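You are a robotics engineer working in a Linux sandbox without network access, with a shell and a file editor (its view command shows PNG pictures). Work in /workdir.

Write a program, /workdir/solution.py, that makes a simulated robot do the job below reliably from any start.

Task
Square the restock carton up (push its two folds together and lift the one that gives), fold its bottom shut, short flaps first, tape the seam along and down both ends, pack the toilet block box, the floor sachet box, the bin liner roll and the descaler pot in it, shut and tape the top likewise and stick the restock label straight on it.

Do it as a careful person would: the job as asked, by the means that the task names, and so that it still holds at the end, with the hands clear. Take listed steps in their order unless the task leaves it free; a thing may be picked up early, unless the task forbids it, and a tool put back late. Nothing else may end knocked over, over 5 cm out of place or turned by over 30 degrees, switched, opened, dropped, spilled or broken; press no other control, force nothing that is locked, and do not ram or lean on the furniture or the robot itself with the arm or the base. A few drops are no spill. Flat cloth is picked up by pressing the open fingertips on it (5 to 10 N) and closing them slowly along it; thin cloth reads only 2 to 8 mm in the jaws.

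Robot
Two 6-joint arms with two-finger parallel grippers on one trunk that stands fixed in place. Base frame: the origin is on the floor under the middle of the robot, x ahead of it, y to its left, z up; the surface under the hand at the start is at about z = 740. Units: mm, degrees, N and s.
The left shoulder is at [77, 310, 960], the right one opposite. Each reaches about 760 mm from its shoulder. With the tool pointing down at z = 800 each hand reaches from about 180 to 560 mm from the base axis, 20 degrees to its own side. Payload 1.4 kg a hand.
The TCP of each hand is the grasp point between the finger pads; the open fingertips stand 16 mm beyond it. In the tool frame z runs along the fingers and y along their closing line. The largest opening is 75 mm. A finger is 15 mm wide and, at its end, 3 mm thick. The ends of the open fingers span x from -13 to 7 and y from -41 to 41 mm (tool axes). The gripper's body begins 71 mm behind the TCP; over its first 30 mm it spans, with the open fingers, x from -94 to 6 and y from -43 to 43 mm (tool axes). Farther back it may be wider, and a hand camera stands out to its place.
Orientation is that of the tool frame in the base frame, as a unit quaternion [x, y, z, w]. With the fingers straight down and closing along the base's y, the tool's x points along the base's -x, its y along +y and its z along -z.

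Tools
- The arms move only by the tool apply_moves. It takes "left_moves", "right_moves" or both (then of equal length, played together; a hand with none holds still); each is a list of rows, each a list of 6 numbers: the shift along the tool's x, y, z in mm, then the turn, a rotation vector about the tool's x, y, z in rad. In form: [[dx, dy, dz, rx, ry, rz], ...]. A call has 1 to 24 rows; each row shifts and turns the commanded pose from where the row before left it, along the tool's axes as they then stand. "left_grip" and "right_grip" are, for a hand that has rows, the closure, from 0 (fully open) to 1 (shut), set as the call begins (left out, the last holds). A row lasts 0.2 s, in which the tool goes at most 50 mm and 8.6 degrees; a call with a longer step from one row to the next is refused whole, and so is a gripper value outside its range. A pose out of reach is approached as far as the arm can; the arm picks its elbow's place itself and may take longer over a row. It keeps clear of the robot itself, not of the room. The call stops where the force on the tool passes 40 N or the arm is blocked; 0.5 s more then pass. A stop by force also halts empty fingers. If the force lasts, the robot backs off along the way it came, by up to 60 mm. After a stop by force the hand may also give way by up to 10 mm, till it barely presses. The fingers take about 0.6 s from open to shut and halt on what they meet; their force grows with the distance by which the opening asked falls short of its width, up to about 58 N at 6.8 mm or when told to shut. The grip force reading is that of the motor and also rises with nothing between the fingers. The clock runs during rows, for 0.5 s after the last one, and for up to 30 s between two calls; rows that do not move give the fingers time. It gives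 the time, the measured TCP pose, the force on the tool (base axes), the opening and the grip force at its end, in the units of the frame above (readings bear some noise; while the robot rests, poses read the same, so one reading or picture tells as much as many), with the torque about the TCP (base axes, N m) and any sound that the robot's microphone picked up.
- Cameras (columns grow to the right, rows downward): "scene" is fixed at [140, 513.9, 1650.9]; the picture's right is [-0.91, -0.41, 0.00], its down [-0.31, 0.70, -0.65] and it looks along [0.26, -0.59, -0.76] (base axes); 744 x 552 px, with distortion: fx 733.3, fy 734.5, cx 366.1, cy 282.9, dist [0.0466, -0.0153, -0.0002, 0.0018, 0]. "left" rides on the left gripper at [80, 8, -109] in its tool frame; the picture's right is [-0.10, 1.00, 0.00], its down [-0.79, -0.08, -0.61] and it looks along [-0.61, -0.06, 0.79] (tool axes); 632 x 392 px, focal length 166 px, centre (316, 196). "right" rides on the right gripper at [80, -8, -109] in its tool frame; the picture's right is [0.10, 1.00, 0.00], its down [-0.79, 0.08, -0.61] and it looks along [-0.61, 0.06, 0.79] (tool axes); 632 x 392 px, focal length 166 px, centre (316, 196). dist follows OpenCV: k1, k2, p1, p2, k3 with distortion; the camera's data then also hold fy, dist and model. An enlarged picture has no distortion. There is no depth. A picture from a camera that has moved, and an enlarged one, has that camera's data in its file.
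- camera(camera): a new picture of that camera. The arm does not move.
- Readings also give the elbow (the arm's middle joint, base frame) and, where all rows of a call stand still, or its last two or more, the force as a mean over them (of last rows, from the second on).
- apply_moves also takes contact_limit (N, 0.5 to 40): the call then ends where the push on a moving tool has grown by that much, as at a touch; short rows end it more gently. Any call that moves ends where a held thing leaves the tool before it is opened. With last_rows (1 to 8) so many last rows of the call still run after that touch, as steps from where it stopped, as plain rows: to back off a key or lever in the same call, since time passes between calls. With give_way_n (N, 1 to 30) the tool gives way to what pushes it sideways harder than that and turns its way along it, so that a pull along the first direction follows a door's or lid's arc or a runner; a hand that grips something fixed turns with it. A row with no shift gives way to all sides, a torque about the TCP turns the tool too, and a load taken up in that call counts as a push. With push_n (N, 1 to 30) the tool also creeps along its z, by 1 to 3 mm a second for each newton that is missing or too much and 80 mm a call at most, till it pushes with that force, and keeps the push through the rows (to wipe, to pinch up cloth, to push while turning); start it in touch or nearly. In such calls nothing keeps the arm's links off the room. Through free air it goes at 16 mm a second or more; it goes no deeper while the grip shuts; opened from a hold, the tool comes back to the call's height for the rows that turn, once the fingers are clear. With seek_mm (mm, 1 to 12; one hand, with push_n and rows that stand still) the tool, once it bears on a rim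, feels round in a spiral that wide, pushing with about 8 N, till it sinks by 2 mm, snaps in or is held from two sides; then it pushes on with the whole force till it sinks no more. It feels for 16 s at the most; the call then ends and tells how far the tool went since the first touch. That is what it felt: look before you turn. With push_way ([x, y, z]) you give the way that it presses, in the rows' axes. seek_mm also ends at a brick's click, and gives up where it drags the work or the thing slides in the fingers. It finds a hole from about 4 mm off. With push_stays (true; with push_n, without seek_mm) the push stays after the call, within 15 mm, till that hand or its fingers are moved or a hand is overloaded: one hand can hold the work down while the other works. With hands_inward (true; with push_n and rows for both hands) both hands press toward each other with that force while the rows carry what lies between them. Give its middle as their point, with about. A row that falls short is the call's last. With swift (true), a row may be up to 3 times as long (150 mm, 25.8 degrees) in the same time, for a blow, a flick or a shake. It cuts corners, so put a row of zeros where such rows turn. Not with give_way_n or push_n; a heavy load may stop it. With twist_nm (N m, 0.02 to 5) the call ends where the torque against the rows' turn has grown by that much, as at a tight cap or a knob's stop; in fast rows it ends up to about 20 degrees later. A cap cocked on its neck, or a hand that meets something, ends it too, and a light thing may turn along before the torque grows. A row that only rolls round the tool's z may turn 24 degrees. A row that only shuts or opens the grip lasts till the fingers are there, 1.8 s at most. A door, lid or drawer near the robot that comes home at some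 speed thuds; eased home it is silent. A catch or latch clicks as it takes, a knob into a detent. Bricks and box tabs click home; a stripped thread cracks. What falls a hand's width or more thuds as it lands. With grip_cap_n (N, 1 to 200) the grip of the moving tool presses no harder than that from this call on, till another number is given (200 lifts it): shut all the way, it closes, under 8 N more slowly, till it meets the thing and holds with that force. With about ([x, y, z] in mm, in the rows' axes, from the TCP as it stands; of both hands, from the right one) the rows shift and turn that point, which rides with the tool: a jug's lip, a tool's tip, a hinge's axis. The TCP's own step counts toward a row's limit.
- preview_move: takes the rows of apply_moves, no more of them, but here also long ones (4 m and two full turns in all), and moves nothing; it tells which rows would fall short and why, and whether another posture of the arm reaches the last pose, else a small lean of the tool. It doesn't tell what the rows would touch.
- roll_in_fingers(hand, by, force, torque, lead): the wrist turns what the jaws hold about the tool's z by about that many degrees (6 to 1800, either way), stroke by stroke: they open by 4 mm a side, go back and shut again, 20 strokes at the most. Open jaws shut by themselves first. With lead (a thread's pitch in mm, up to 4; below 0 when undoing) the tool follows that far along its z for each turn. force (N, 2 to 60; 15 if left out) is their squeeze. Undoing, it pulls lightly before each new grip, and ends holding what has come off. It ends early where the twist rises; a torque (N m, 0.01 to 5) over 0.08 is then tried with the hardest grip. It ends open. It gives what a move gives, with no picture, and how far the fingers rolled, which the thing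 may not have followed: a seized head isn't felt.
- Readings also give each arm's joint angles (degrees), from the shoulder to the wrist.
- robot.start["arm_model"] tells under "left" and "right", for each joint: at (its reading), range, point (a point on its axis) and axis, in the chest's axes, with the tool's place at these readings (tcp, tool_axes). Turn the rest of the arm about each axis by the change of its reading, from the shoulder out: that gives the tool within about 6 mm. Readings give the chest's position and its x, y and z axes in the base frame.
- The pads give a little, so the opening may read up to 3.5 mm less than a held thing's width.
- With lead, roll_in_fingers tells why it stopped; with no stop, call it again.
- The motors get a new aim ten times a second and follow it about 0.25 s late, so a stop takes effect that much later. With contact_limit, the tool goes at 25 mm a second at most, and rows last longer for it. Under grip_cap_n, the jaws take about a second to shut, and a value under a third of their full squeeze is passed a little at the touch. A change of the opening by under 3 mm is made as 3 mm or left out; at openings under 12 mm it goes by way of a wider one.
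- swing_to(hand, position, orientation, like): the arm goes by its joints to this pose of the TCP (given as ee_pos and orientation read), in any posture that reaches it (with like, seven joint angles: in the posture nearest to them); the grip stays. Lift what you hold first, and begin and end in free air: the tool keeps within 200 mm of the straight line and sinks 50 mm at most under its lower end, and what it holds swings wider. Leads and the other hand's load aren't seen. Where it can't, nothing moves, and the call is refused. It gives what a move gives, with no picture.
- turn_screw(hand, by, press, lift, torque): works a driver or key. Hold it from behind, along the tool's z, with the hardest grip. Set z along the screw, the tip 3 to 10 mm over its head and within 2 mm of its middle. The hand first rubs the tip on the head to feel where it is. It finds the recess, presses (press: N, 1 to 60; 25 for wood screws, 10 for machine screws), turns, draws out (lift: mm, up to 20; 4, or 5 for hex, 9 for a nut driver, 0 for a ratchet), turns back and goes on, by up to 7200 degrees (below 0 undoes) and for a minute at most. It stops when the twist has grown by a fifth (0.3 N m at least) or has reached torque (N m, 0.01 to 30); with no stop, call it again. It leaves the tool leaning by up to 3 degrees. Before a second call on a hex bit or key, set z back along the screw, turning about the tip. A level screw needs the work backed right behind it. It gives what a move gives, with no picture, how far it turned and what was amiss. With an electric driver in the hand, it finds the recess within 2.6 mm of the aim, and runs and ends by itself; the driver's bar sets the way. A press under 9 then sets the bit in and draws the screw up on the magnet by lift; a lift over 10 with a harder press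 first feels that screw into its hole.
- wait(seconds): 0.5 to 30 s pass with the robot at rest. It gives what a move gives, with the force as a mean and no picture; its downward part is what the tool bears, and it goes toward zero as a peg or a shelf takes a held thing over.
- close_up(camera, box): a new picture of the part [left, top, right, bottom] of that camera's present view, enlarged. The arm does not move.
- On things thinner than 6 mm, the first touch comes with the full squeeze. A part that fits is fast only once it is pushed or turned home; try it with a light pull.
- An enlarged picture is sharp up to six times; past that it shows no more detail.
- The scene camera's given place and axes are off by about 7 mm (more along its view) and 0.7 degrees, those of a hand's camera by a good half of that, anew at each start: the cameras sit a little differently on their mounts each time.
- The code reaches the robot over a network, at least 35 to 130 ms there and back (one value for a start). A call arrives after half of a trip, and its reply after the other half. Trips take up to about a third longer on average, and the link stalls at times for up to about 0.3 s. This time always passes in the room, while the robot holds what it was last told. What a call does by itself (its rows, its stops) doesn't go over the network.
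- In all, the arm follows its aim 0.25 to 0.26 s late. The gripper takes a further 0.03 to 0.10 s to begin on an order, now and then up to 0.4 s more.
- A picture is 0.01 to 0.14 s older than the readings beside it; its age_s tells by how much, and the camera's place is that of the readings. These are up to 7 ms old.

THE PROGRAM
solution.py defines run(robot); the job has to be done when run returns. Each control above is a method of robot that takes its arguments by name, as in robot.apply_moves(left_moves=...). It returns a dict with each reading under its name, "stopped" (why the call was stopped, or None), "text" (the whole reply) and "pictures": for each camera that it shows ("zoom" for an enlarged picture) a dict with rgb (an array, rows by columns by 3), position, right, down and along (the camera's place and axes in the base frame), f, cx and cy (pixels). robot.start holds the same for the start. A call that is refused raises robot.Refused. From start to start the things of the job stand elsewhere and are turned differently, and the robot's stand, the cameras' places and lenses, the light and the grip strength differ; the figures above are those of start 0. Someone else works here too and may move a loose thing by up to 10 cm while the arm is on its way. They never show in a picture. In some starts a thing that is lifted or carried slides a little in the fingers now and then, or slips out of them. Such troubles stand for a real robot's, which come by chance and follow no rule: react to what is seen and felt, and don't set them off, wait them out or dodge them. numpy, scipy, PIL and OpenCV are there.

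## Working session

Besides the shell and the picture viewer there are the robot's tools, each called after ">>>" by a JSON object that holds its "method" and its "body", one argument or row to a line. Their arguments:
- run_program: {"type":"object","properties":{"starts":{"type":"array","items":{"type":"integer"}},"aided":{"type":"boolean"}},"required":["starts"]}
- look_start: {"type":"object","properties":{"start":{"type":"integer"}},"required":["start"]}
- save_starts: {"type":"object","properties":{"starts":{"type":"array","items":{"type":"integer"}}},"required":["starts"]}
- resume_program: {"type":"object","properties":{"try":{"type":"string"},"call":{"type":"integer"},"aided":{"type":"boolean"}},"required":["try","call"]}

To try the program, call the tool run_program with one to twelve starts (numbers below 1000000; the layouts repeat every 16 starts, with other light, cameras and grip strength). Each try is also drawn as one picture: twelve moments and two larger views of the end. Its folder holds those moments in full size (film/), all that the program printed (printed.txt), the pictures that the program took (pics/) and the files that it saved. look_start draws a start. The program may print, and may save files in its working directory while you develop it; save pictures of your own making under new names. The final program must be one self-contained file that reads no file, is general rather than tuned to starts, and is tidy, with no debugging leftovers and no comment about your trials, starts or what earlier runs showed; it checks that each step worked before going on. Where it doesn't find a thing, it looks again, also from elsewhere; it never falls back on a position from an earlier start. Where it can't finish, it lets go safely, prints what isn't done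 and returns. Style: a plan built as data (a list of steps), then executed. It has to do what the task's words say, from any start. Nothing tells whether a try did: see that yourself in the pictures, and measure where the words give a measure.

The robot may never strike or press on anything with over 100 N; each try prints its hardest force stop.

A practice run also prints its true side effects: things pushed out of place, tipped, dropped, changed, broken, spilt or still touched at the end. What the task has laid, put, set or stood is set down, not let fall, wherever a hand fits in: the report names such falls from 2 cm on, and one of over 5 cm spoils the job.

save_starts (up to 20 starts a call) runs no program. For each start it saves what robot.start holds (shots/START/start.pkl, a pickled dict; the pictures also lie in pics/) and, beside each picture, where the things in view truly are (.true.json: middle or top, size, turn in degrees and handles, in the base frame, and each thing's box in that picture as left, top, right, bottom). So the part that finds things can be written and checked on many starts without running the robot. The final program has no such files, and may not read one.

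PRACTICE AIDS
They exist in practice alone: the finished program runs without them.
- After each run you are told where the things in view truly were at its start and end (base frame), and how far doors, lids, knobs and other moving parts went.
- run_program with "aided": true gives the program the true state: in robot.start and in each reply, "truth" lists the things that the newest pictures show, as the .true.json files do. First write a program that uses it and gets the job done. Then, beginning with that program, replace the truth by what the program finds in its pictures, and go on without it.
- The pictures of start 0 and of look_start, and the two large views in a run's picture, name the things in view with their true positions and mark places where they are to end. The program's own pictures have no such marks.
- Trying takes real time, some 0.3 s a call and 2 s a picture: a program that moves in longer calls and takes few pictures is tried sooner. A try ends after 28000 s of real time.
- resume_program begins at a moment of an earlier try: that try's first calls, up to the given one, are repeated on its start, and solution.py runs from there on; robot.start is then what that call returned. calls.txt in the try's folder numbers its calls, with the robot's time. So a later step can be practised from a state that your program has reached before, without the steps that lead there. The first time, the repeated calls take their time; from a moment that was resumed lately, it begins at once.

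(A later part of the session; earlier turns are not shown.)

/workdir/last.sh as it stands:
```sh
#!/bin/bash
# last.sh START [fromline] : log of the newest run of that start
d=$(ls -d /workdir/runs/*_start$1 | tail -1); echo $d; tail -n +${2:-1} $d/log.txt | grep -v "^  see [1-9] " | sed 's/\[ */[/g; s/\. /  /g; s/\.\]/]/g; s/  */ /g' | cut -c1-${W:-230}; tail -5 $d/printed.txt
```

```bash
cd /workdir && W=200 ./last.sh 45 | sed -n '/##### 2/,$p' | grep -v "^ *[0-9.]* \[.*miss" | head -90
```

```text
##### 2 square the carton up t 138.7 call 78 cpu 59 real 492 MB 283 2470
 square both score 1.18
 see 12 flat carton 2 [468 -134 742] 91 [67 38] ERR [-2 1 0] 1.1
 table [464 -2.7 744.4] [473.1 -439.8 747 ]
lifted #97 t177 | l [462 -6 744] err [-2 -3 -0] F[2 3 6] w0 | r [470 -330 891] err [2 6 4] F[3 -7 2] w40
 [470 -184 808] hd 88 z [100 -2 -3] bB0 bT0 bW129 fB0 lB0 lT0 lW51 rB0 rT0 rW51
 402.53 369.02
pressed #102 t187 | l [304 450 987] err [-0 -1 -1] F[6 2 3] w0 | r [470 -228 926] err [4 4 11] F[0 -1 15] w39
 [471 -126 828] hd 90 z [100 0 -0] bB0 bT0 bW90 fB0 fT0 lW90 rB0 rT0 rW90
over #104 t192 | l [303 450 987] err [-1 -1 -1] F[2 1 2] w0 | r [466 -125 877] err [2 -15 22] F[0 -8 20] w40
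 [470 -90 786] hd 90 z [100 1 0] bB0 bT0 bW45 fB0 fT0 lW135 rB0 rT0 rW135
 see 13 carton 1 [470 -157 827] 91 [66 37] ERR [1 15 -4] 0.0
##### 3 stand it bottom up t 200.5 call 108 cpu 62 real 625 MB 283 2406
 stand up right score 1.57 top 70 z [0.7 0 -0.7]
 see 14 carton 1 [466 -156 827] 90 [67 21] ERR [-4 16 -2] 0.4
 see 15 carton 1 [479 -140 827] 91 [61 23] ERR [9 33 -2] 0.6
PRINT Could not stand it bottom up: the carton was not where it had been.
!!!!! TROUBLE Failed('the carton was not where it had been') [761, 293, 100]
trouble #114 t213 | l [302 450 987] err [-2 -1 -1] F[2 1 1] w0 | r [347 -212 1022] err [0 -0 -0] F[-2 -2 -3] w60
 [470 -173 829] hd 90 z [100 -0 1] bB0 bT0 bW98 fB0 lB0 lW82 rB0 rT0 rW82
 see 16 carton 2 [473 -137 827] 91 [68 22] ERR [3 36 -2] 1.3
 see 17 carton 4 [460 -123 827] 91 [68 23] ERR [-9 49 -1] -0.2
##### 3 stand it bottom up t 239.7 call 129 cpu 79 real 692 MB 283 2378
 stand up right score 1.57 top 70 z [0.7 0 -0.7]
 see 18 carton 1 [469 -132 827] 79 [67 8] ERR [-0 41 -2] -10.9
 see 19 carton 2 [466 -159 827] 77 [78 6] ERR [-3 13 -2] -12.7
 see 20 carton 4 [463 -210 827] 91 [69 18] ERR [-6 -38 0] 0.8
PRINT Could not stand it bottom up: the carton was not where it had been.
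!!!!! TROUBLE Failed('the carton was not where it had been') [761, 293, 100]
trouble #138 t264 | l [302 456 1002] err [-0 -0 0] F[-0 1 -0] w20 | r [304 -36 1035] err [1 -0 -2] F[1 -5 -1] w60
 [469 -172 827] hd 90 z [100 0 -1] bB0 bT0 bW98 fB0 lB0 lT0 lW82 rB0 rW82
 see 21 carton 1 [478 -151 827] 102 [63 13] ERR [9 22 -2] 11.7
 see 22 carton 2 [484 -115 827] 91 [55 26] ERR [14 57 -4] 0.3
##### 3 stand it bottom up t 293.9 call 151 cpu 99 real 783 MB 283 2366
 stand up right score 1.57 top 70 z [0.7 0 -0.7]
 see 23 carton 1 [467 -122 827] 77 [68 10] ERR [-2 51 -2] -12.6
 see 24 carton 2 [463 -199 827] 91 [66 18] ERR [-6 -27 -2] 1.2
 see 25 carton 4 [465 -201 827] 91 [74 17] ERR [-4 -29 0] 1.1
 see 26 carton 4 [485 -203 827] 91 [78 22] ERR [16 -32 0] 0.0
PRINT Could not stand it bottom up: the carton was not where it had been.
!!!!! TROUBLE Failed('the carton was not where it had been') [761, 293, 100]
trouble #164 t327 | l [302 467 1012] err [-1 -0 0] F[-0 0 -0] w40 | r [312 67 952] err [1 -0 -1] F[-1 0 1] w60
 [469 -171 827] hd 91 z [100 1 -1] bB0 bT0 bW98 fB0 fT0 lB0 lT0 lW82 rB0
 see 27 carton 2 [463 -154 827] 93 [72 14] ERR [-7 19 -2] 2.5
 see 28 carton 4 [486 -115 827] 94 [65 13] ERR [16 57 -2] 3.7
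 see 29 carton 4 [412 -194 827] 91 [71 15] ERR [-58 -22 -1] 0.7
 see 30 carton 4 [466 -132 827] 92 [72 19] ERR [-3 40 -1] 1.3
##### 3 stand it bottom up t 387.4 call 185 cpu 154 real 986 MB 283 2351
 stand up right score 1.57 top 70 z [0.7 0 -0.7]
 see 31 carton 1 [489 -133 827] 91 [71 14] ERR [19 40 -2] 1.0
 see 32 carton 2 [462 -130 827] 91 [63 19] ERR [-8 43 -2] 0.6
pinched #195 t418 | l [301 467 1028] err [-0 -0 0] F[0 0 -0] w60 | r [552 -184 1025] err [-1 -1 -4] F[-2 0 -0] w3
 [574 -171 889] hd 88 z [80 -1 -60] bB-6 bT0 bW99 fB0 lB0 lW81 rB0 rT0 rW81
tipped #198 t425 | l [301 467 1028] err [-0 -0 0] F[-0 1 -0] w60 | r [445 -183 1021] err [3 1 0] F[-6 -3 -3] w3
 [396 -180 895] hd 96 z [33 4 -94] bB4 bT0 bW97 fB0 lB0 lW83 rB0 rT0 rW83
 see 33 carton 1 [452 -140 876] 99 [60 24] ERR [10 30 0] 2.6
##### 4 lay the tape gun ready t 435.0 call 204 cpu 163 real 1103 MB 283 2341
 carry tape gun score 0.97 right [630 -510] 40
 see 34 tape gun 1 [656 -597 769] 10 [75 44] ERR [9 -0 0] -0.0
gripped #210 t448 | l [301 467 1028] err [-0 -0 0] F[1 0 0] w60 | r [459 -596 756] err [-2 1 -2] F[-1 -0 2] w22
 [449 -172 877] hd 95 z [-2 1 -100] bT0 fT2 rB0 rT0 rW82
lowered #215 t455 | l [301 467 1028] err [-0 -0 0] F[-0 -1 -0] w60 | r [460 -611 759] err [-1 -3 1] F[-2 3 -2] w22
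 rB0 rT0 rW82
##### 5 spread the long bottom flaps t 458.0 call 218 cpu 164 real 1145 MB 283 2337
 astride both score 0.34 [-5 -8 3] [2 -5 8] [6 -6 6] [8 -1 7]
 see 35 carton 1 [451 -170 876] 100 [32 37] ERR [9 0 0] 3.8
 see 36 carton 2 [461 -157 876] 99 [52 22] ERR [17 15 -1] 2.4
PRINT Could not spread the long bottom flaps: the carton was not where it had been.
!!!!! TROUBLE Failed('the carton was not where it had been') [761, 403, 391, 100]
trouble #227 t480 | l [459 -12 1073] err [-2 -1 -2] F[6 -3 2] w66 | r [528 -145 1058] err [0 0 -2] F[2 -1 0] w66
 [443 -172 877] hd 96 z [-0 -1 -100] bB2 bT0 bW98 fB0 lB0 lT0 lW82 rB0 rW82
 see 37 carton 1 [464 -146 876] 104 [64 17] ERR [19 25 -1] 7.6
 see 38 carton 2 [435 -141 876] 106 [59 12] ERR [-10 30 -0] 10.6
 see 39 carton 4 [434 -218 876] 99 [50 20] ERR [-10 -47 -0] 1.7
##### 5 spread the long bottom flaps t 526.8 call 245 cpu 188 real 1267 MB 283 2427
 astride both score 0.26 [-2 -10 -1] [5 -8 3] [1 7 7] [-1 -0 10]
 see 40 carton 2 [440 -217 876] 95 [34 24] ERR [-5 -47 -1] -1.2
 see 41 carton 2 [431 -221 876] 99 [27 25] ERR [-13 -50 -0] 1.7
 see 42 carton 4 [431 -219 876] 99 [36 28] ERR [-13 -49 -1] 2.8
spread #260 t582 | l [248 -226 961] err [-15 2 -14] F[6 -7 6] w66 | r [595 -238 1027] err [18 -11 39] F[-9 -2 11] w65
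 [402 -212 875] hd 136 z [-5 -0 -100] bB-3 bW122 fB-3 fT-2 lB-6 lT0 lW58 rB-13 rW58
free #262 t586 | l [336 -200 1044] err [1 -1 -3] F[2 -5 2] w66 | r [526 -234 1064] err [-0 0 -0] F[-1 2 1] w66
 [416 -189 876] hd 119 z [-1 -0 -100] bB-1 bW90 fB2 fT1 lB-1 lT0 lW90 rB1 rW90
##### 6 fold the short bottom flaps in t 585.5 call 262 cpu 205 real 1382 MB 283 2601
 astride both score 0.41 [1 -9 4] [5 8 4] [1 9 5] [7 -5 5]
 see 43 carton 2 [444 -211 876] 101 [63 8] ERR [27 -22 -0] -17.7
 see 44 carton 2 [416 -173 876] 128 [66 13] ERR [0 16 -0] 9.4
 see 45 carton 4 [456 -224 876] 70 [69 12] ERR [40 -35 -0] -48.7
 see 46 carton 4 [432 -244 876] 119 [57 22] ERR [14 -55 -0] 0.7
PRINT Could not fold the short bottom flaps in: the carton was not where it had been.
```

```bash
cd /workdir; ls; wc -l core.py sight.py carton.py scene.py job.py devjob.py
```

```text
__pycache__
align.py
all.sh
b1.py
b2.py
b3.py
ba.py
c1.py
c2.py
c3.py
c4.py
carton.py
carton_v3.py
carton_v4.py
carve.py
chk.py
core.py
core_v1.py
core_v2.py
core_v3.py
d1.py
d10.py
d11.py
d12.py
d13.py
d14.py
d2.py
d3.py
d4.py
d5.py
d6.py
d7.py
d8.py
d9.py
dev.py
devjob.py
dry.py
dry0.py
e1.py
e2.py
e3.py
e4.py
e5.py
ed.py
fit1.py
fit2.py
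g1.py
g10.py
g11.py
g12.py
g13.py
g14.py
g15.py
g2.py
g3.py
g4.py
g5.py
g6.py
g7.py
g8.py
g9.py
g_a.txt
g_b.txt
gall.sh
geo.py
ghost.py
job.py
job_old.py
job_v1.py
job_v2.py
job_v3.py
job_v4.py
job_v5.py
job_v6.py
job_v6b.py
kin.py
last.sh
lay.py
m1.py
m2.py
m3.py
m4.py
m5.py
ov.py
ov2.py
p1.py
p2.py
p3.py
p4.py
p5.py
p6.py
p7.py
p8.py
p9.py
pba.py
pic.py
pics
q1.py
q2.py
runs
scene.py
scene_v1.py
scene_v2.py
scene_v3.py
scene_v4.py
scene_v4b.py
sfm.py
shots
sight.py
sight_v1.py
sight_v4.py
sol_full.py
solution.py
start0
sv
t1.py
t2.py
t3.py
t4.py
t5.py
t6.py
tr.sh
v
vis.py
   420 core.py
   396 sight.py
   172 carton.py
   500 scene.py
   776 job.py
   113 devjob.py
  2377 total
```

```bash
cd /workdir; cat core.py
```

```text
import cv2
import numpy as np
from scipy import ndimage, optimize, sparse, spatial
from scipy.spatial.transform import Rotation

UP = np.array([0.0, 0.0, 1.0])
NONE = np.zeros(3)
TABLE = 740.0
RANDOM = np.random.default_rng(0)


class Failed(Exception):
    """A step did not work."""


# ---------------------------------------------------------------- geometry

def unit(v):
    v = np.asarray(v, float)
    return v / np.linalg.norm(v, axis=-1, keepdims=True)


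def cos(deg):
    return np.cos(np.radians(deg))


def sin(deg):
    return np.sin(np.radians(deg))


def wrap(deg, period=360):
    return (deg + period / 2) % period - period / 2


def level(heading):
    """Horizontal unit vector(s) with this heading."""
    return np.stack([cos(heading), sin(heading), 0.0 * np.asarray(heading)], -1)


def heading(v):
    return np.degrees(np.arctan2(v[..., 1], v[..., 0]))


def spin(axis, deg):
    """Rotation matrices about an axis."""
    vectors = unit(axis) * np.radians(deg)[..., None]
    return Rotation.from_rotvec(vectors.reshape(-1, 3)).as_matrix().reshape(vectors.shape + (3,))


def axes(z, x):
    """Rotation whose z is given and whose x is as near as can be to the one given."""
    z, x = np.broadcast_arrays(unit(z), x)
    y = unit(np.cross(z, x))
    return np.stack([np.cross(y, z), y, z], -1)


def leaning(head, tilt, roll):
    """Fingers down, then leaning by `tilt` toward the heading `head`, rolled about their own line."""
    return spin(UP, head) @ spin([0, -1, 0], tilt) @ np.diag([-1.0, 1, -1]) @ spin(UP, roll)


def grid(*values):
    return [v.ravel() for v in np.meshgrid(*values, indexing='ij')]


def pose(point, R=np.eye(3), at=NONE):
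    """Pose(s) with orientation R that put the local point `at` on `point`."""
    origin = point - (R @ np.asarray(at, float)[..., None])[..., 0]
    T = np.zeros(origin.shape[:-1] + (4, 4))
    T[..., :3, :3], T[..., :3, 3], T[..., 3, 3] = R, origin, 1
    return T


def place(T, points):
    return np.asarray(points, float) @ np.swapaxes(T[..., :3, :3], -1, -2) + (
        T[..., :3, 3] if np.ndim(points) == 1 else T[..., None, :3, 3])


def shifted(T, by):
    return pose(T[..., :3, 3] + by, T[..., :3, :3])


def step(A, B):
    """Shift and rotation vector that lead from pose A to pose B, in A's axes."""
    D = np.linalg.inv(A) @ B
    return np.r_[D[:3, 3], Rotation.from_matrix(D[:3, :3]).as_rotvec()]


def motion(steps):
    """Pose(s) for a shift and a rotation vector."""
    return pose(steps[..., :3], Rotation.from_rotvec(steps[..., 3:]).as_matrix())


def between(A, B, t):
    return A @ motion(step(A, B) * t)


def pieces(A, B, mm, deg):
    """How many steps of this length and angle it takes from A to B."""
    s = step(A, B)
    return int(np.ceil(max(np.linalg.norm(s[:3]) / mm, np.degrees(np.linalg.norm(s[3:])) / deg, 1)))


def block(T, size, centre=NONE):
    """An obstacle: a box of this size about a point of the frame T."""
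    return place(T, centre), T[:3, :3], np.asarray(size) / 2


def clearance(centres, radii, obstacles):
    """Smallest gap between spheres and obstacles, which are blocks or (centres, radii) of spheres."""
    c = centres.astype(np.float32)
    gap = np.full(c.shape[:-1], 999, np.float32)
    for obstacle in obstacles:
        parts = [np.asarray(part, np.float32) for part in obstacle]
        if len(parts) == 3:
            d = np.abs((c - parts[0]) @ parts[1]) - parts[2]
            out = np.maximum(d, 0)
            deep = np.maximum(np.maximum(d[..., 0], d[..., 1]), d[..., 2])
            gap = np.minimum(gap, np.sqrt(np.einsum('...i,...i', out, out)) + np.minimum(deep, 0))
        else:
            d = (c * c).sum(-1)[..., None] - 2 * c @ parts[0].T + (parts[0] ** 2).sum(-1)
            gap = np.minimum(gap, (np.sqrt(np.maximum(d, 0)) - parts[1]).min(-1))
    return (gap - radii).min(-1)


# ---------------------------------------------------------------- arms

LOW = np.array([-148, -88, 2, -88, 2, -118.0])
HIGH = np.array([173, 118, 175, 88, 178, 118.0])
UPPER, FORE, FORE_BEND, WRIST, HAND, HAND_ASIDE = 264.0, 252.3, 13.76, 73.8, 166.4, 44.2
FRICTION = np.array([0.26, 0.72, 0.5, 0.45, 0.45, 0.35])        # degrees by which a joint trails
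STIFFNESS = np.array([80, 80, 80, 11.5, 11.5, 11.0])            # N m per radian
SWEEP = np.array([8, 8, 6, 4, 3, 2.5])                          # mm that a degree sweeps
TIP = np.array([-1.0, 0.0, 13.0])
FINGER = [(-4, 12, 3), (2, 12, 3), (-14, 0, 4), (2, 0, 4), (-23, -10, 5), (2, -10, 5), (-31, -20, 6.5),
          (-14, -20, 6.5), (1, -20, 6.5), (-42, -30, 8.5), (0, -30, 8.5), (-54, -40, 11), (-28, -40, 11),
          (-1, -40, 11), (-80, -60, 16), (-44, -60, 16), (-6, -60, 16)]
TRUNK = [block(pose([0, 0, 895]), (250, 800, 40)), block(pose([-30, 0, 1250]), (120, 140, 700)),
         block(pose([0, 0, 431]), (336, 880, 862))]
NOTHING = np.zeros((0, 4))


def stances(apart=12):
    """Orientations of a hand, evenly spread from pointing down to a little above level."""
    head, tilt = np.transpose([(head, tilt) for tilt in range(0, 100, apart)
                               for head in np.linspace(0, 360, int(360 / apart * sin(tilt)) + 1, endpoint=False)])
    return (leaning(head, tilt, 0.0)[:, None] @ spin(UP, np.arange(0, 360, apart))).reshape(-1, 3, 3)


STANCES = stances()
TURNS, NEIGHBOURS = spatial.cKDTree(STANCES.reshape(-1, 9)).query(STANCES.reshape(-1, 9), 20)
TURNS = 8 * TURNS ** 2


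class Arm:
    """Shape, kinematics and state of one arm. Poses are true ones: the readings, corrected."""

    def __init__(self, name):
        self.name, self.side = name, 1 if name == 'left' else -1
        self.offset, self.base, self.lens = np.zeros(6), np.zeros(3), np.eye(4)
        self.held, self.weight = NOTHING, (0.0, NONE)
        self.point, self.push, self.lead = TIP, NONE, np.zeros(6)
        self.read = self.sent = self.aim = self.width = self.force = self.tint = self.eye = self.focal = None

    def links(self, q, true=True):
        """Shoulder, elbow, wrist joints and tool pose for these joint angles."""
        out, across = level(-self.side * q[..., 0]), level(90 - self.side * q[..., 0])

        def along(deg):
            return sin(deg)[..., None] * out + cos(deg)[..., None] * UP

        pitch, yaw, roll = q[..., 1:4].sum(-1), self.side * (q[..., 4:5] - 90), -self.side * q[..., 5:6]
        shoulder = np.array([60, 300 * self.side, 960]) + self.base * true + 20 * out
        elbow = shoulder + UPPER * along(q[..., 1])
        knuckle = elbow + FORE * along(q[..., 1] + q[..., 2] - FORE_BEND)
        wrist = knuckle + WRIST * along(pitch)
        z, n = along(pitch) * cos(yaw) + across * sin(yaw), along(pitch - 90)
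        x = -n * cos(roll) - np.cross(z, n) * sin(roll)
        return shoulder, elbow, knuckle, wrist, pose(wrist + HAND * z + HAND_ASIDE * x, axes(z, x))

    def tool(self, q, true=True):
        return self.links(q, true)[-1]

    def joints(self, T, true=True):
        """Joint angles for tool poses, and how far inside their ranges they are."""
        x, z = T[..., :3, 0], T[..., :3, 2]
        w = T[..., :3, 3] - HAND * z - HAND_ASIDE * x - [60, 300 * self.side, 960] - self.base * true
        turn = heading(w)
        pitch = np.degrees(np.arctan2((z * level(turn)).sum(-1), z[..., 2]))
        pitch = wrap(pitch - 110) + 110
        yaw = np.degrees(np.arcsin(np.clip((z * level(turn + 90)).sum(-1), -1, 1)))
        r = np.hypot(w[..., 0], w[..., 1]) - 20 - WRIST * sin(pitch)
        h = w[..., 2] - WRIST * cos(pitch)
        bend = np.degrees(np.arccos(np.clip((r ** 2 + h ** 2 - UPPER ** 2 - FORE ** 2) / (2 * UPPER * FORE), -1, cos(12))))
        lift = np.degrees(np.arctan2(r, h) - np.arctan2(FORE * sin(bend), UPPER + FORE * cos(bend)))
        m = cos(pitch)[..., None] * level(turn) - sin(pitch)[..., None] * UP
        roll = np.degrees(np.arctan2((np.cross(m, x) * z).sum(-1), (m * x).sum(-1)))
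        q = np.stack([-self.side * turn, lift, bend + FORE_BEND, pitch - lift - bend - FORE_BEND,
                      90 + self.side * yaw, -self.side * roll], -1)
        room = np.minimum(q - LOW - self.offset.clip(0), HIGH + self.offset.clip(None, 0) - q).min(-1)
        return q, np.minimum(room, bend - 24)

    @property
    def q(self):
        return self.read + self.offset

    @property
    def now(self):
        return self.tool(self.q)

    @property
    def tip(self):
        return place(self.now, TIP)

    @property
    def working(self):
        """Where the tool's working point is."""
        return place(self.now, self.point)

    def flex(self, q, force, at):
        """Degrees by which the joints give when the tool's point `at` exerts this force."""
        points = place(self.tool(q + np.r_[np.zeros((1, 6)), np.eye(6) * 0.01]), at)
        return np.degrees((points[1:] - points[0]) @ force / np.radians(10) / STIFFNESS)

    def strength(self, T, way):
        """The hardest push from this pose for which the joints need not give so far that the arm counts as blocked."""
        q = self.joints(T)[0]
        give = step(self.tool(q), self.tool(q + self.flex(q, 20 * way, TIP)))
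        return 20 * min(105 / np.linalg.norm(give[:3]), 0.385 / np.linalg.norm(give[3:]))

    def hand(self, width=None, bare=0):
        """Spheres (x, y, z, r) that fill the gripper and its load, less `bare` mm of the fingertips."""
        half = (self.width if width is None else width) / 2
        balls = [(x, s * (half + min(r * (0.5 if z > 5 else 0.9), 10)), z, r)
                 for x, z, r in FINGER for s in (1, -1) if z <= 15 - bare]
        balls += [(x, y, -82, 22) for x in (-76, -44, -12) for y in (-22, 22)]
        balls += [(-44, 0, -112, 31), (-44, 0, -140, 31), (87, 8 * self.side, -123, 21)]
        balls += [(x, 8 * self.side, -127, 9) for x in (10, 35, 58)]
        return np.r_[balls, self.held]

    def spheres(self, q, hand):
        shoulder, elbow, knuckle, wrist, T = self.links(q)
        out = level(-self.side * q[..., 0])
        over_elbow, over_wrist = (sin(pitch) * UP - cos(pitch) * out
                                  for pitch in (q[..., 1:3].sum(-1)[..., None], q[..., 1:4].sum(-1)[..., None]))
        bend, motor = elbow + 60 * over_elbow, wrist + 70 * over_wrist
        limbs = [shoulder + (elbow - shoulder) * t for t in (0.4, 0.7, 1)]
        limbs += [bend + (knuckle - bend) * t for t in (0.1, 0.3, 0.5, 0.75, 1)]
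        limbs += [(knuckle + motor) / 2, motor, wrist]
        centres = np.concatenate([np.stack(limbs, -2), place(T, hand[:, :3])], -2)
        return centres, np.r_[45, 45, 50, 48, 42, 40, 38, 42, 40, 40, 38, hand[:, 3]]

    def gap(self, q, hand, obstacles):
        """Smallest gap between the arm and the obstacles, or between its hand and its own upper arm."""
        centres, radii = self.spheres(q, hand)
        upper, outer = unit(centres[..., :1, :] - centres[..., 2:3, :]), centres[..., 11:, :] - centres[..., 2:3, :]
        outer -= (outer * upper).sum(-1, keepdims=True).clip(0, UPPER) * upper
        return np.minimum(clearance(centres, radii, obstacles), (np.linalg.norm(outer, axis=-1) - 50 - radii[11:]).min(-1))

    def body(self, T=None, width=None, berth=32):
        """The arm as an obstacle, where it is or with its tool at T."""
        centres, radii = self.spheres(self.q if T is None else self.joints(T)[0], self.hand(width))
        more = np.where(radii >= 16, berth, radii)
        more[len(radii) - len(self.held):] = 10
        return centres, radii + more

    def rate(self, tracks, obstacles, hand):
        """Score candidate tracks (N, K, 4, 4) by joint room and by clearance; 0 is just feasible.

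        `obstacles` holds one list for each of the K moments."""
        q, room = self.joints(tracks)
        jump = np.abs(np.diff(q, axis=1)).max((1, 2), initial=0)
        room = np.minimum(room.min(1), 70 - jump)
        gap = np.full(len(tracks), 25.0)
        for k in np.argsort(np.abs(np.linspace(-1, 1, tracks.shape[1])))[::-1]:
            alive = (room > 0) & (gap > -10)
            if alive.any():
                gap[alive] = np.minimum(gap[alive], self.gap(q[alive, k], hand, obstacles[k]))
        return np.minimum(room / 15, np.where(room > 0, gap / 12, -1))

    def stroke(self, points, obstacles, hand, liking=0, tip=TIP):
        """Poses that lead the fingertip through the points, turning the hand as little as room allows."""
        tracks = pose(np.asarray(points)[:, None], STANCES, tip)
        scores = np.array([self.rate(T[:, None], [near], hand) for T, near in zip(tracks, obstacles)])
        costs = np.where(scores > 0, 1 / scores.clip(0.02, 1.5) ** 2, 1e4 - scores) - liking
        total, back = costs[0], []
        for cost in costs[1:]:
            ways = total[NEIGHBOURS] + TURNS
            back.append(NEIGHBOURS[np.arange(len(ways)), ways.argmin(1)])
            total = ways.min(1) + cost
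        picks = [total.argmin()]
        for before in back[::-1]:
            picks.insert(0, before[picks[0]])
        moments = np.arange(len(picks))
        return tracks[moments, picks], scores[moments, picks].min()

    def route(self, goal, obstacles, hand, want=25):
        """Tool poses along a free way through joint space, found on a random road map."""
        ends = np.array([self.joints(self.aim)[0], self.joints(goal)[0]])
        tight = self.gap(ends, hand, obstacles) - 3

        def free(q):
            away = np.linalg.norm((q[:, None] - ends) * SWEEP, axis=-1)
            return self.gap(q, hand, obstacles) >= (tight + away / 12).min(1).clip(None, want)

        def line(a, b, mm):
            return np.linspace(a, b, int(np.linalg.norm((b - a) * SWEEP) / mm) + 2)

        for count, stride in ((0, 1), (200, 3000), (400, 400), (900, 100), (900, 100)):
            about = ends[0] + RANDOM.uniform(-0.5, 1.5, (count, 1)).clip(0, 1) * (ends[1] - ends[0])
            nodes = about + RANDOM.normal(size=(count, 6)) * RANDOM.uniform(15, 190, (count, 1)) / SWEEP
            nodes = nodes.clip(LOW + [8, 8, 35, 10, 14, 10], HIGH - [8, 8, 8, 10, 14, 10])
            nodes = np.r_[ends, nodes[free(nodes) & (np.abs(self.joints(self.tool(nodes))[0] - nodes) < 1).all(1)]]
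            cost = spatial.distance.cdist(nodes * SWEEP, nodes * SWEEP)
            cost, tried = 40 + cost + cost ** 2 / stride, set()
            for _ in range(250):
                before = sparse.csgraph.dijkstra(cost, indices=1, return_predecessors=True)[1]
                if before[0] < 0:
                    break
                chain = [0]
                while chain[-1] != 1:
                    chain.append(before[chain[-1]])
                edges = list(zip(chain, chain[1:]))
                for a, b in set(edges) - tried:
                    cost[a, b] = cost[b, a] = cost[a, b] * free(line(nodes[a], nodes[b], 14)).all()
                tried.update(edges)
                if all(cost[edge] for edge in edges):
                    return self.tool(np.concatenate([line(nodes[a], nodes[b], 30)[1:] for a, b in edges]))
        raise Failed(f'no free way for the {self.name} arm')


class Rig:
    """Moves the soft arms along true poses, leading the joints by their friction and their load."""

    def __init__(self, robot):
        self.robot, self.heard = robot, ''
        self.left, self.right = self.arms = Arm('left'), Arm('right')
        self.take(robot.start)
        for arm in self.arms:
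            self.rest(arm)

    def take(self, reply):
        for arm in self.arms:
            if arm.name + '_ee_pos' in reply:
                R = Rotation.from_quat(reply[arm.name + '_orientation']).as_matrix()
                arm.read = arm.joints(pose(reply[arm.name + '_ee_pos'], R), true=False)[0]
                arm.width = reply[arm.name + '_gripper_width']
                arm.force = np.array(reply[arm.name + '_contact_force'])
        return reply

    def other(self, arm):
        return self.right if arm is self.left else self.left

    @staticmethod
    def rest(arm):
        arm.aim, arm.sent, arm.lead, arm.push = arm.now, arm.tool(arm.read, true=False), np.zeros(6), NONE

    def realign(self, arm):
        """Make the robot's commanded pose the one that the arm is in, whatever a stop has made of it."""
        self.rest(arm)
        turn = Rotation.from_matrix(arm.sent[:3, :3]).as_quat()
        self.take(self.robot.swing_to(hand=arm.name, position=arm.sent[:3, 3].tolist(), orientation=turn.tolist(),
                                      like=np.insert(arm.read, 2, 0).tolist()))

    def move(self, tracks, push=None, width=None, mm=32, deg=6, **options):
        """Lead the arms together through their poses, ramping to the given pushes (N)."""
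        push, width, self.heard = push or {}, width or {}, ''
        tracks = {arm: np.r_[[arm.aim], np.reshape(track, (-1, 4, 4))] for arm, track in tracks.items()}
        legs = len(next(iter(tracks.values()))) - 1
        pushes = {arm: np.r_[[arm.push], push[arm]] if np.ndim(push.get(arm)) == 2
                  else np.linspace(arm.push, push.get(arm, arm.push), legs + 1) for arm in tracks}
        counts = [max(max(pieces(*tracks[arm][k:k + 2], mm, deg), int(np.ptp(pushes[arm][k:k + 2], axis=0).max() / 2))
                      for arm in tracks) for k in range(legs)]
        plans = {arm: self.commands(arm, tracks[arm], pushes[arm], counts) for arm in tracks}
        rows = [{arm: plan[0] for arm, plan in plans.items()}]
        for k in range(1, sum(counts) + 1):
            n = max(pieces(plan[k - 1][0], plan[k][0], 48, 8.3) for plan in plans.values())
            rows += [{arm: (between(plan[k - 1][0], plan[k][0], (i + 1) / n), *plan[k][1:])
                      for arm, plan in plans.items()} for i in range(n)]
        for first in range(0, len(rows) - 1, 24):
            part, call = rows[first:first + 25], dict(options)
            for arm in tracks:
                call[arm.name + '_moves'] = [step(a[arm][0], b[arm][0]).tolist() for a, b in zip(part, part[1:])]
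                if arm in width:
                    call[arm.name + '_grip'] = 1 - width[arm] / 75
            reply = self.take(self.robot.apply_moves(**call))
            for arm in tracks:
                arm.sent, arm.aim, arm.lead, arm.push = part[-1][arm]
            self.heard += ' '.join(line for line in reply['text'].splitlines() if 'heard' in line)
            if reply['stopped'] or 'out of reach' in reply['text']:
                for arm in self.arms if reply['stopped'] else tracks:
                    (self.rest if reply['stopped'] else self.realign)(arm)
                raise Failed(f"the robot stopped: {reply['stopped'] or 'a pose was out of reach'}")

    @staticmethod
    def commands(arm, track, pushes, counts):
        """(pose to send, true aim, friction lead, push) for each row of a track."""
        aims = [between(track[k], track[k + 1], (i + 1) / n) for k, n in enumerate(counts) for i in range(n)]
        forces = np.concatenate([np.linspace(pushes[k], pushes[k + 1], n + 1)[1:] for k, n in enumerate(counts)])
        qs = arm.joints(np.array([arm.aim] + aims))[0]
        reached = arm.tool(qs[1:].clip(LOW + arm.offset, HIGH + arm.offset))
        if np.linalg.norm((reached - aims)[:, :3, 3], axis=1).max() > 35:
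            raise Failed(f'a pose is out of reach of the {arm.name} arm')
        plan = [(arm.sent, arm.aim, arm.lead, arm.push)]
        for aim, q, moved, force in zip(aims, qs[1:], np.diff(qs, axis=0), forces):
            lead = np.clip(plan[-1][2] + 2 * moved, -FRICTION, FRICTION)
            give = arm.flex(q, force, arm.point) + arm.flex(q, UP * arm.weight[0], arm.weight[1])
            order = np.clip(q - arm.offset + lead + give, LOW + 0.3, HIGH - 0.3)
            plan.append((arm.tool(order, true=False), aim, lead, force))
        return plan

    def go(self, arm, track, push=None, width=None, **options):
        self.move({arm: track}, None if push is None else {arm: np.asarray(push, float)},
                  None if width is None else {arm: width}, **options)

    def travel(self, arm, goal, obstacles, width=None):
        """Go to a pose through free air."""
        hand = np.r_[arm.hand(), arm.hand(width)] if width is not None else arm.hand()
        way = arm.route(goal, [*obstacles, *TRUNK, self.other(arm).body(berth=45)], hand)
        self.go(arm, way, push=NONE, width=width, mm=40, deg=7)
```

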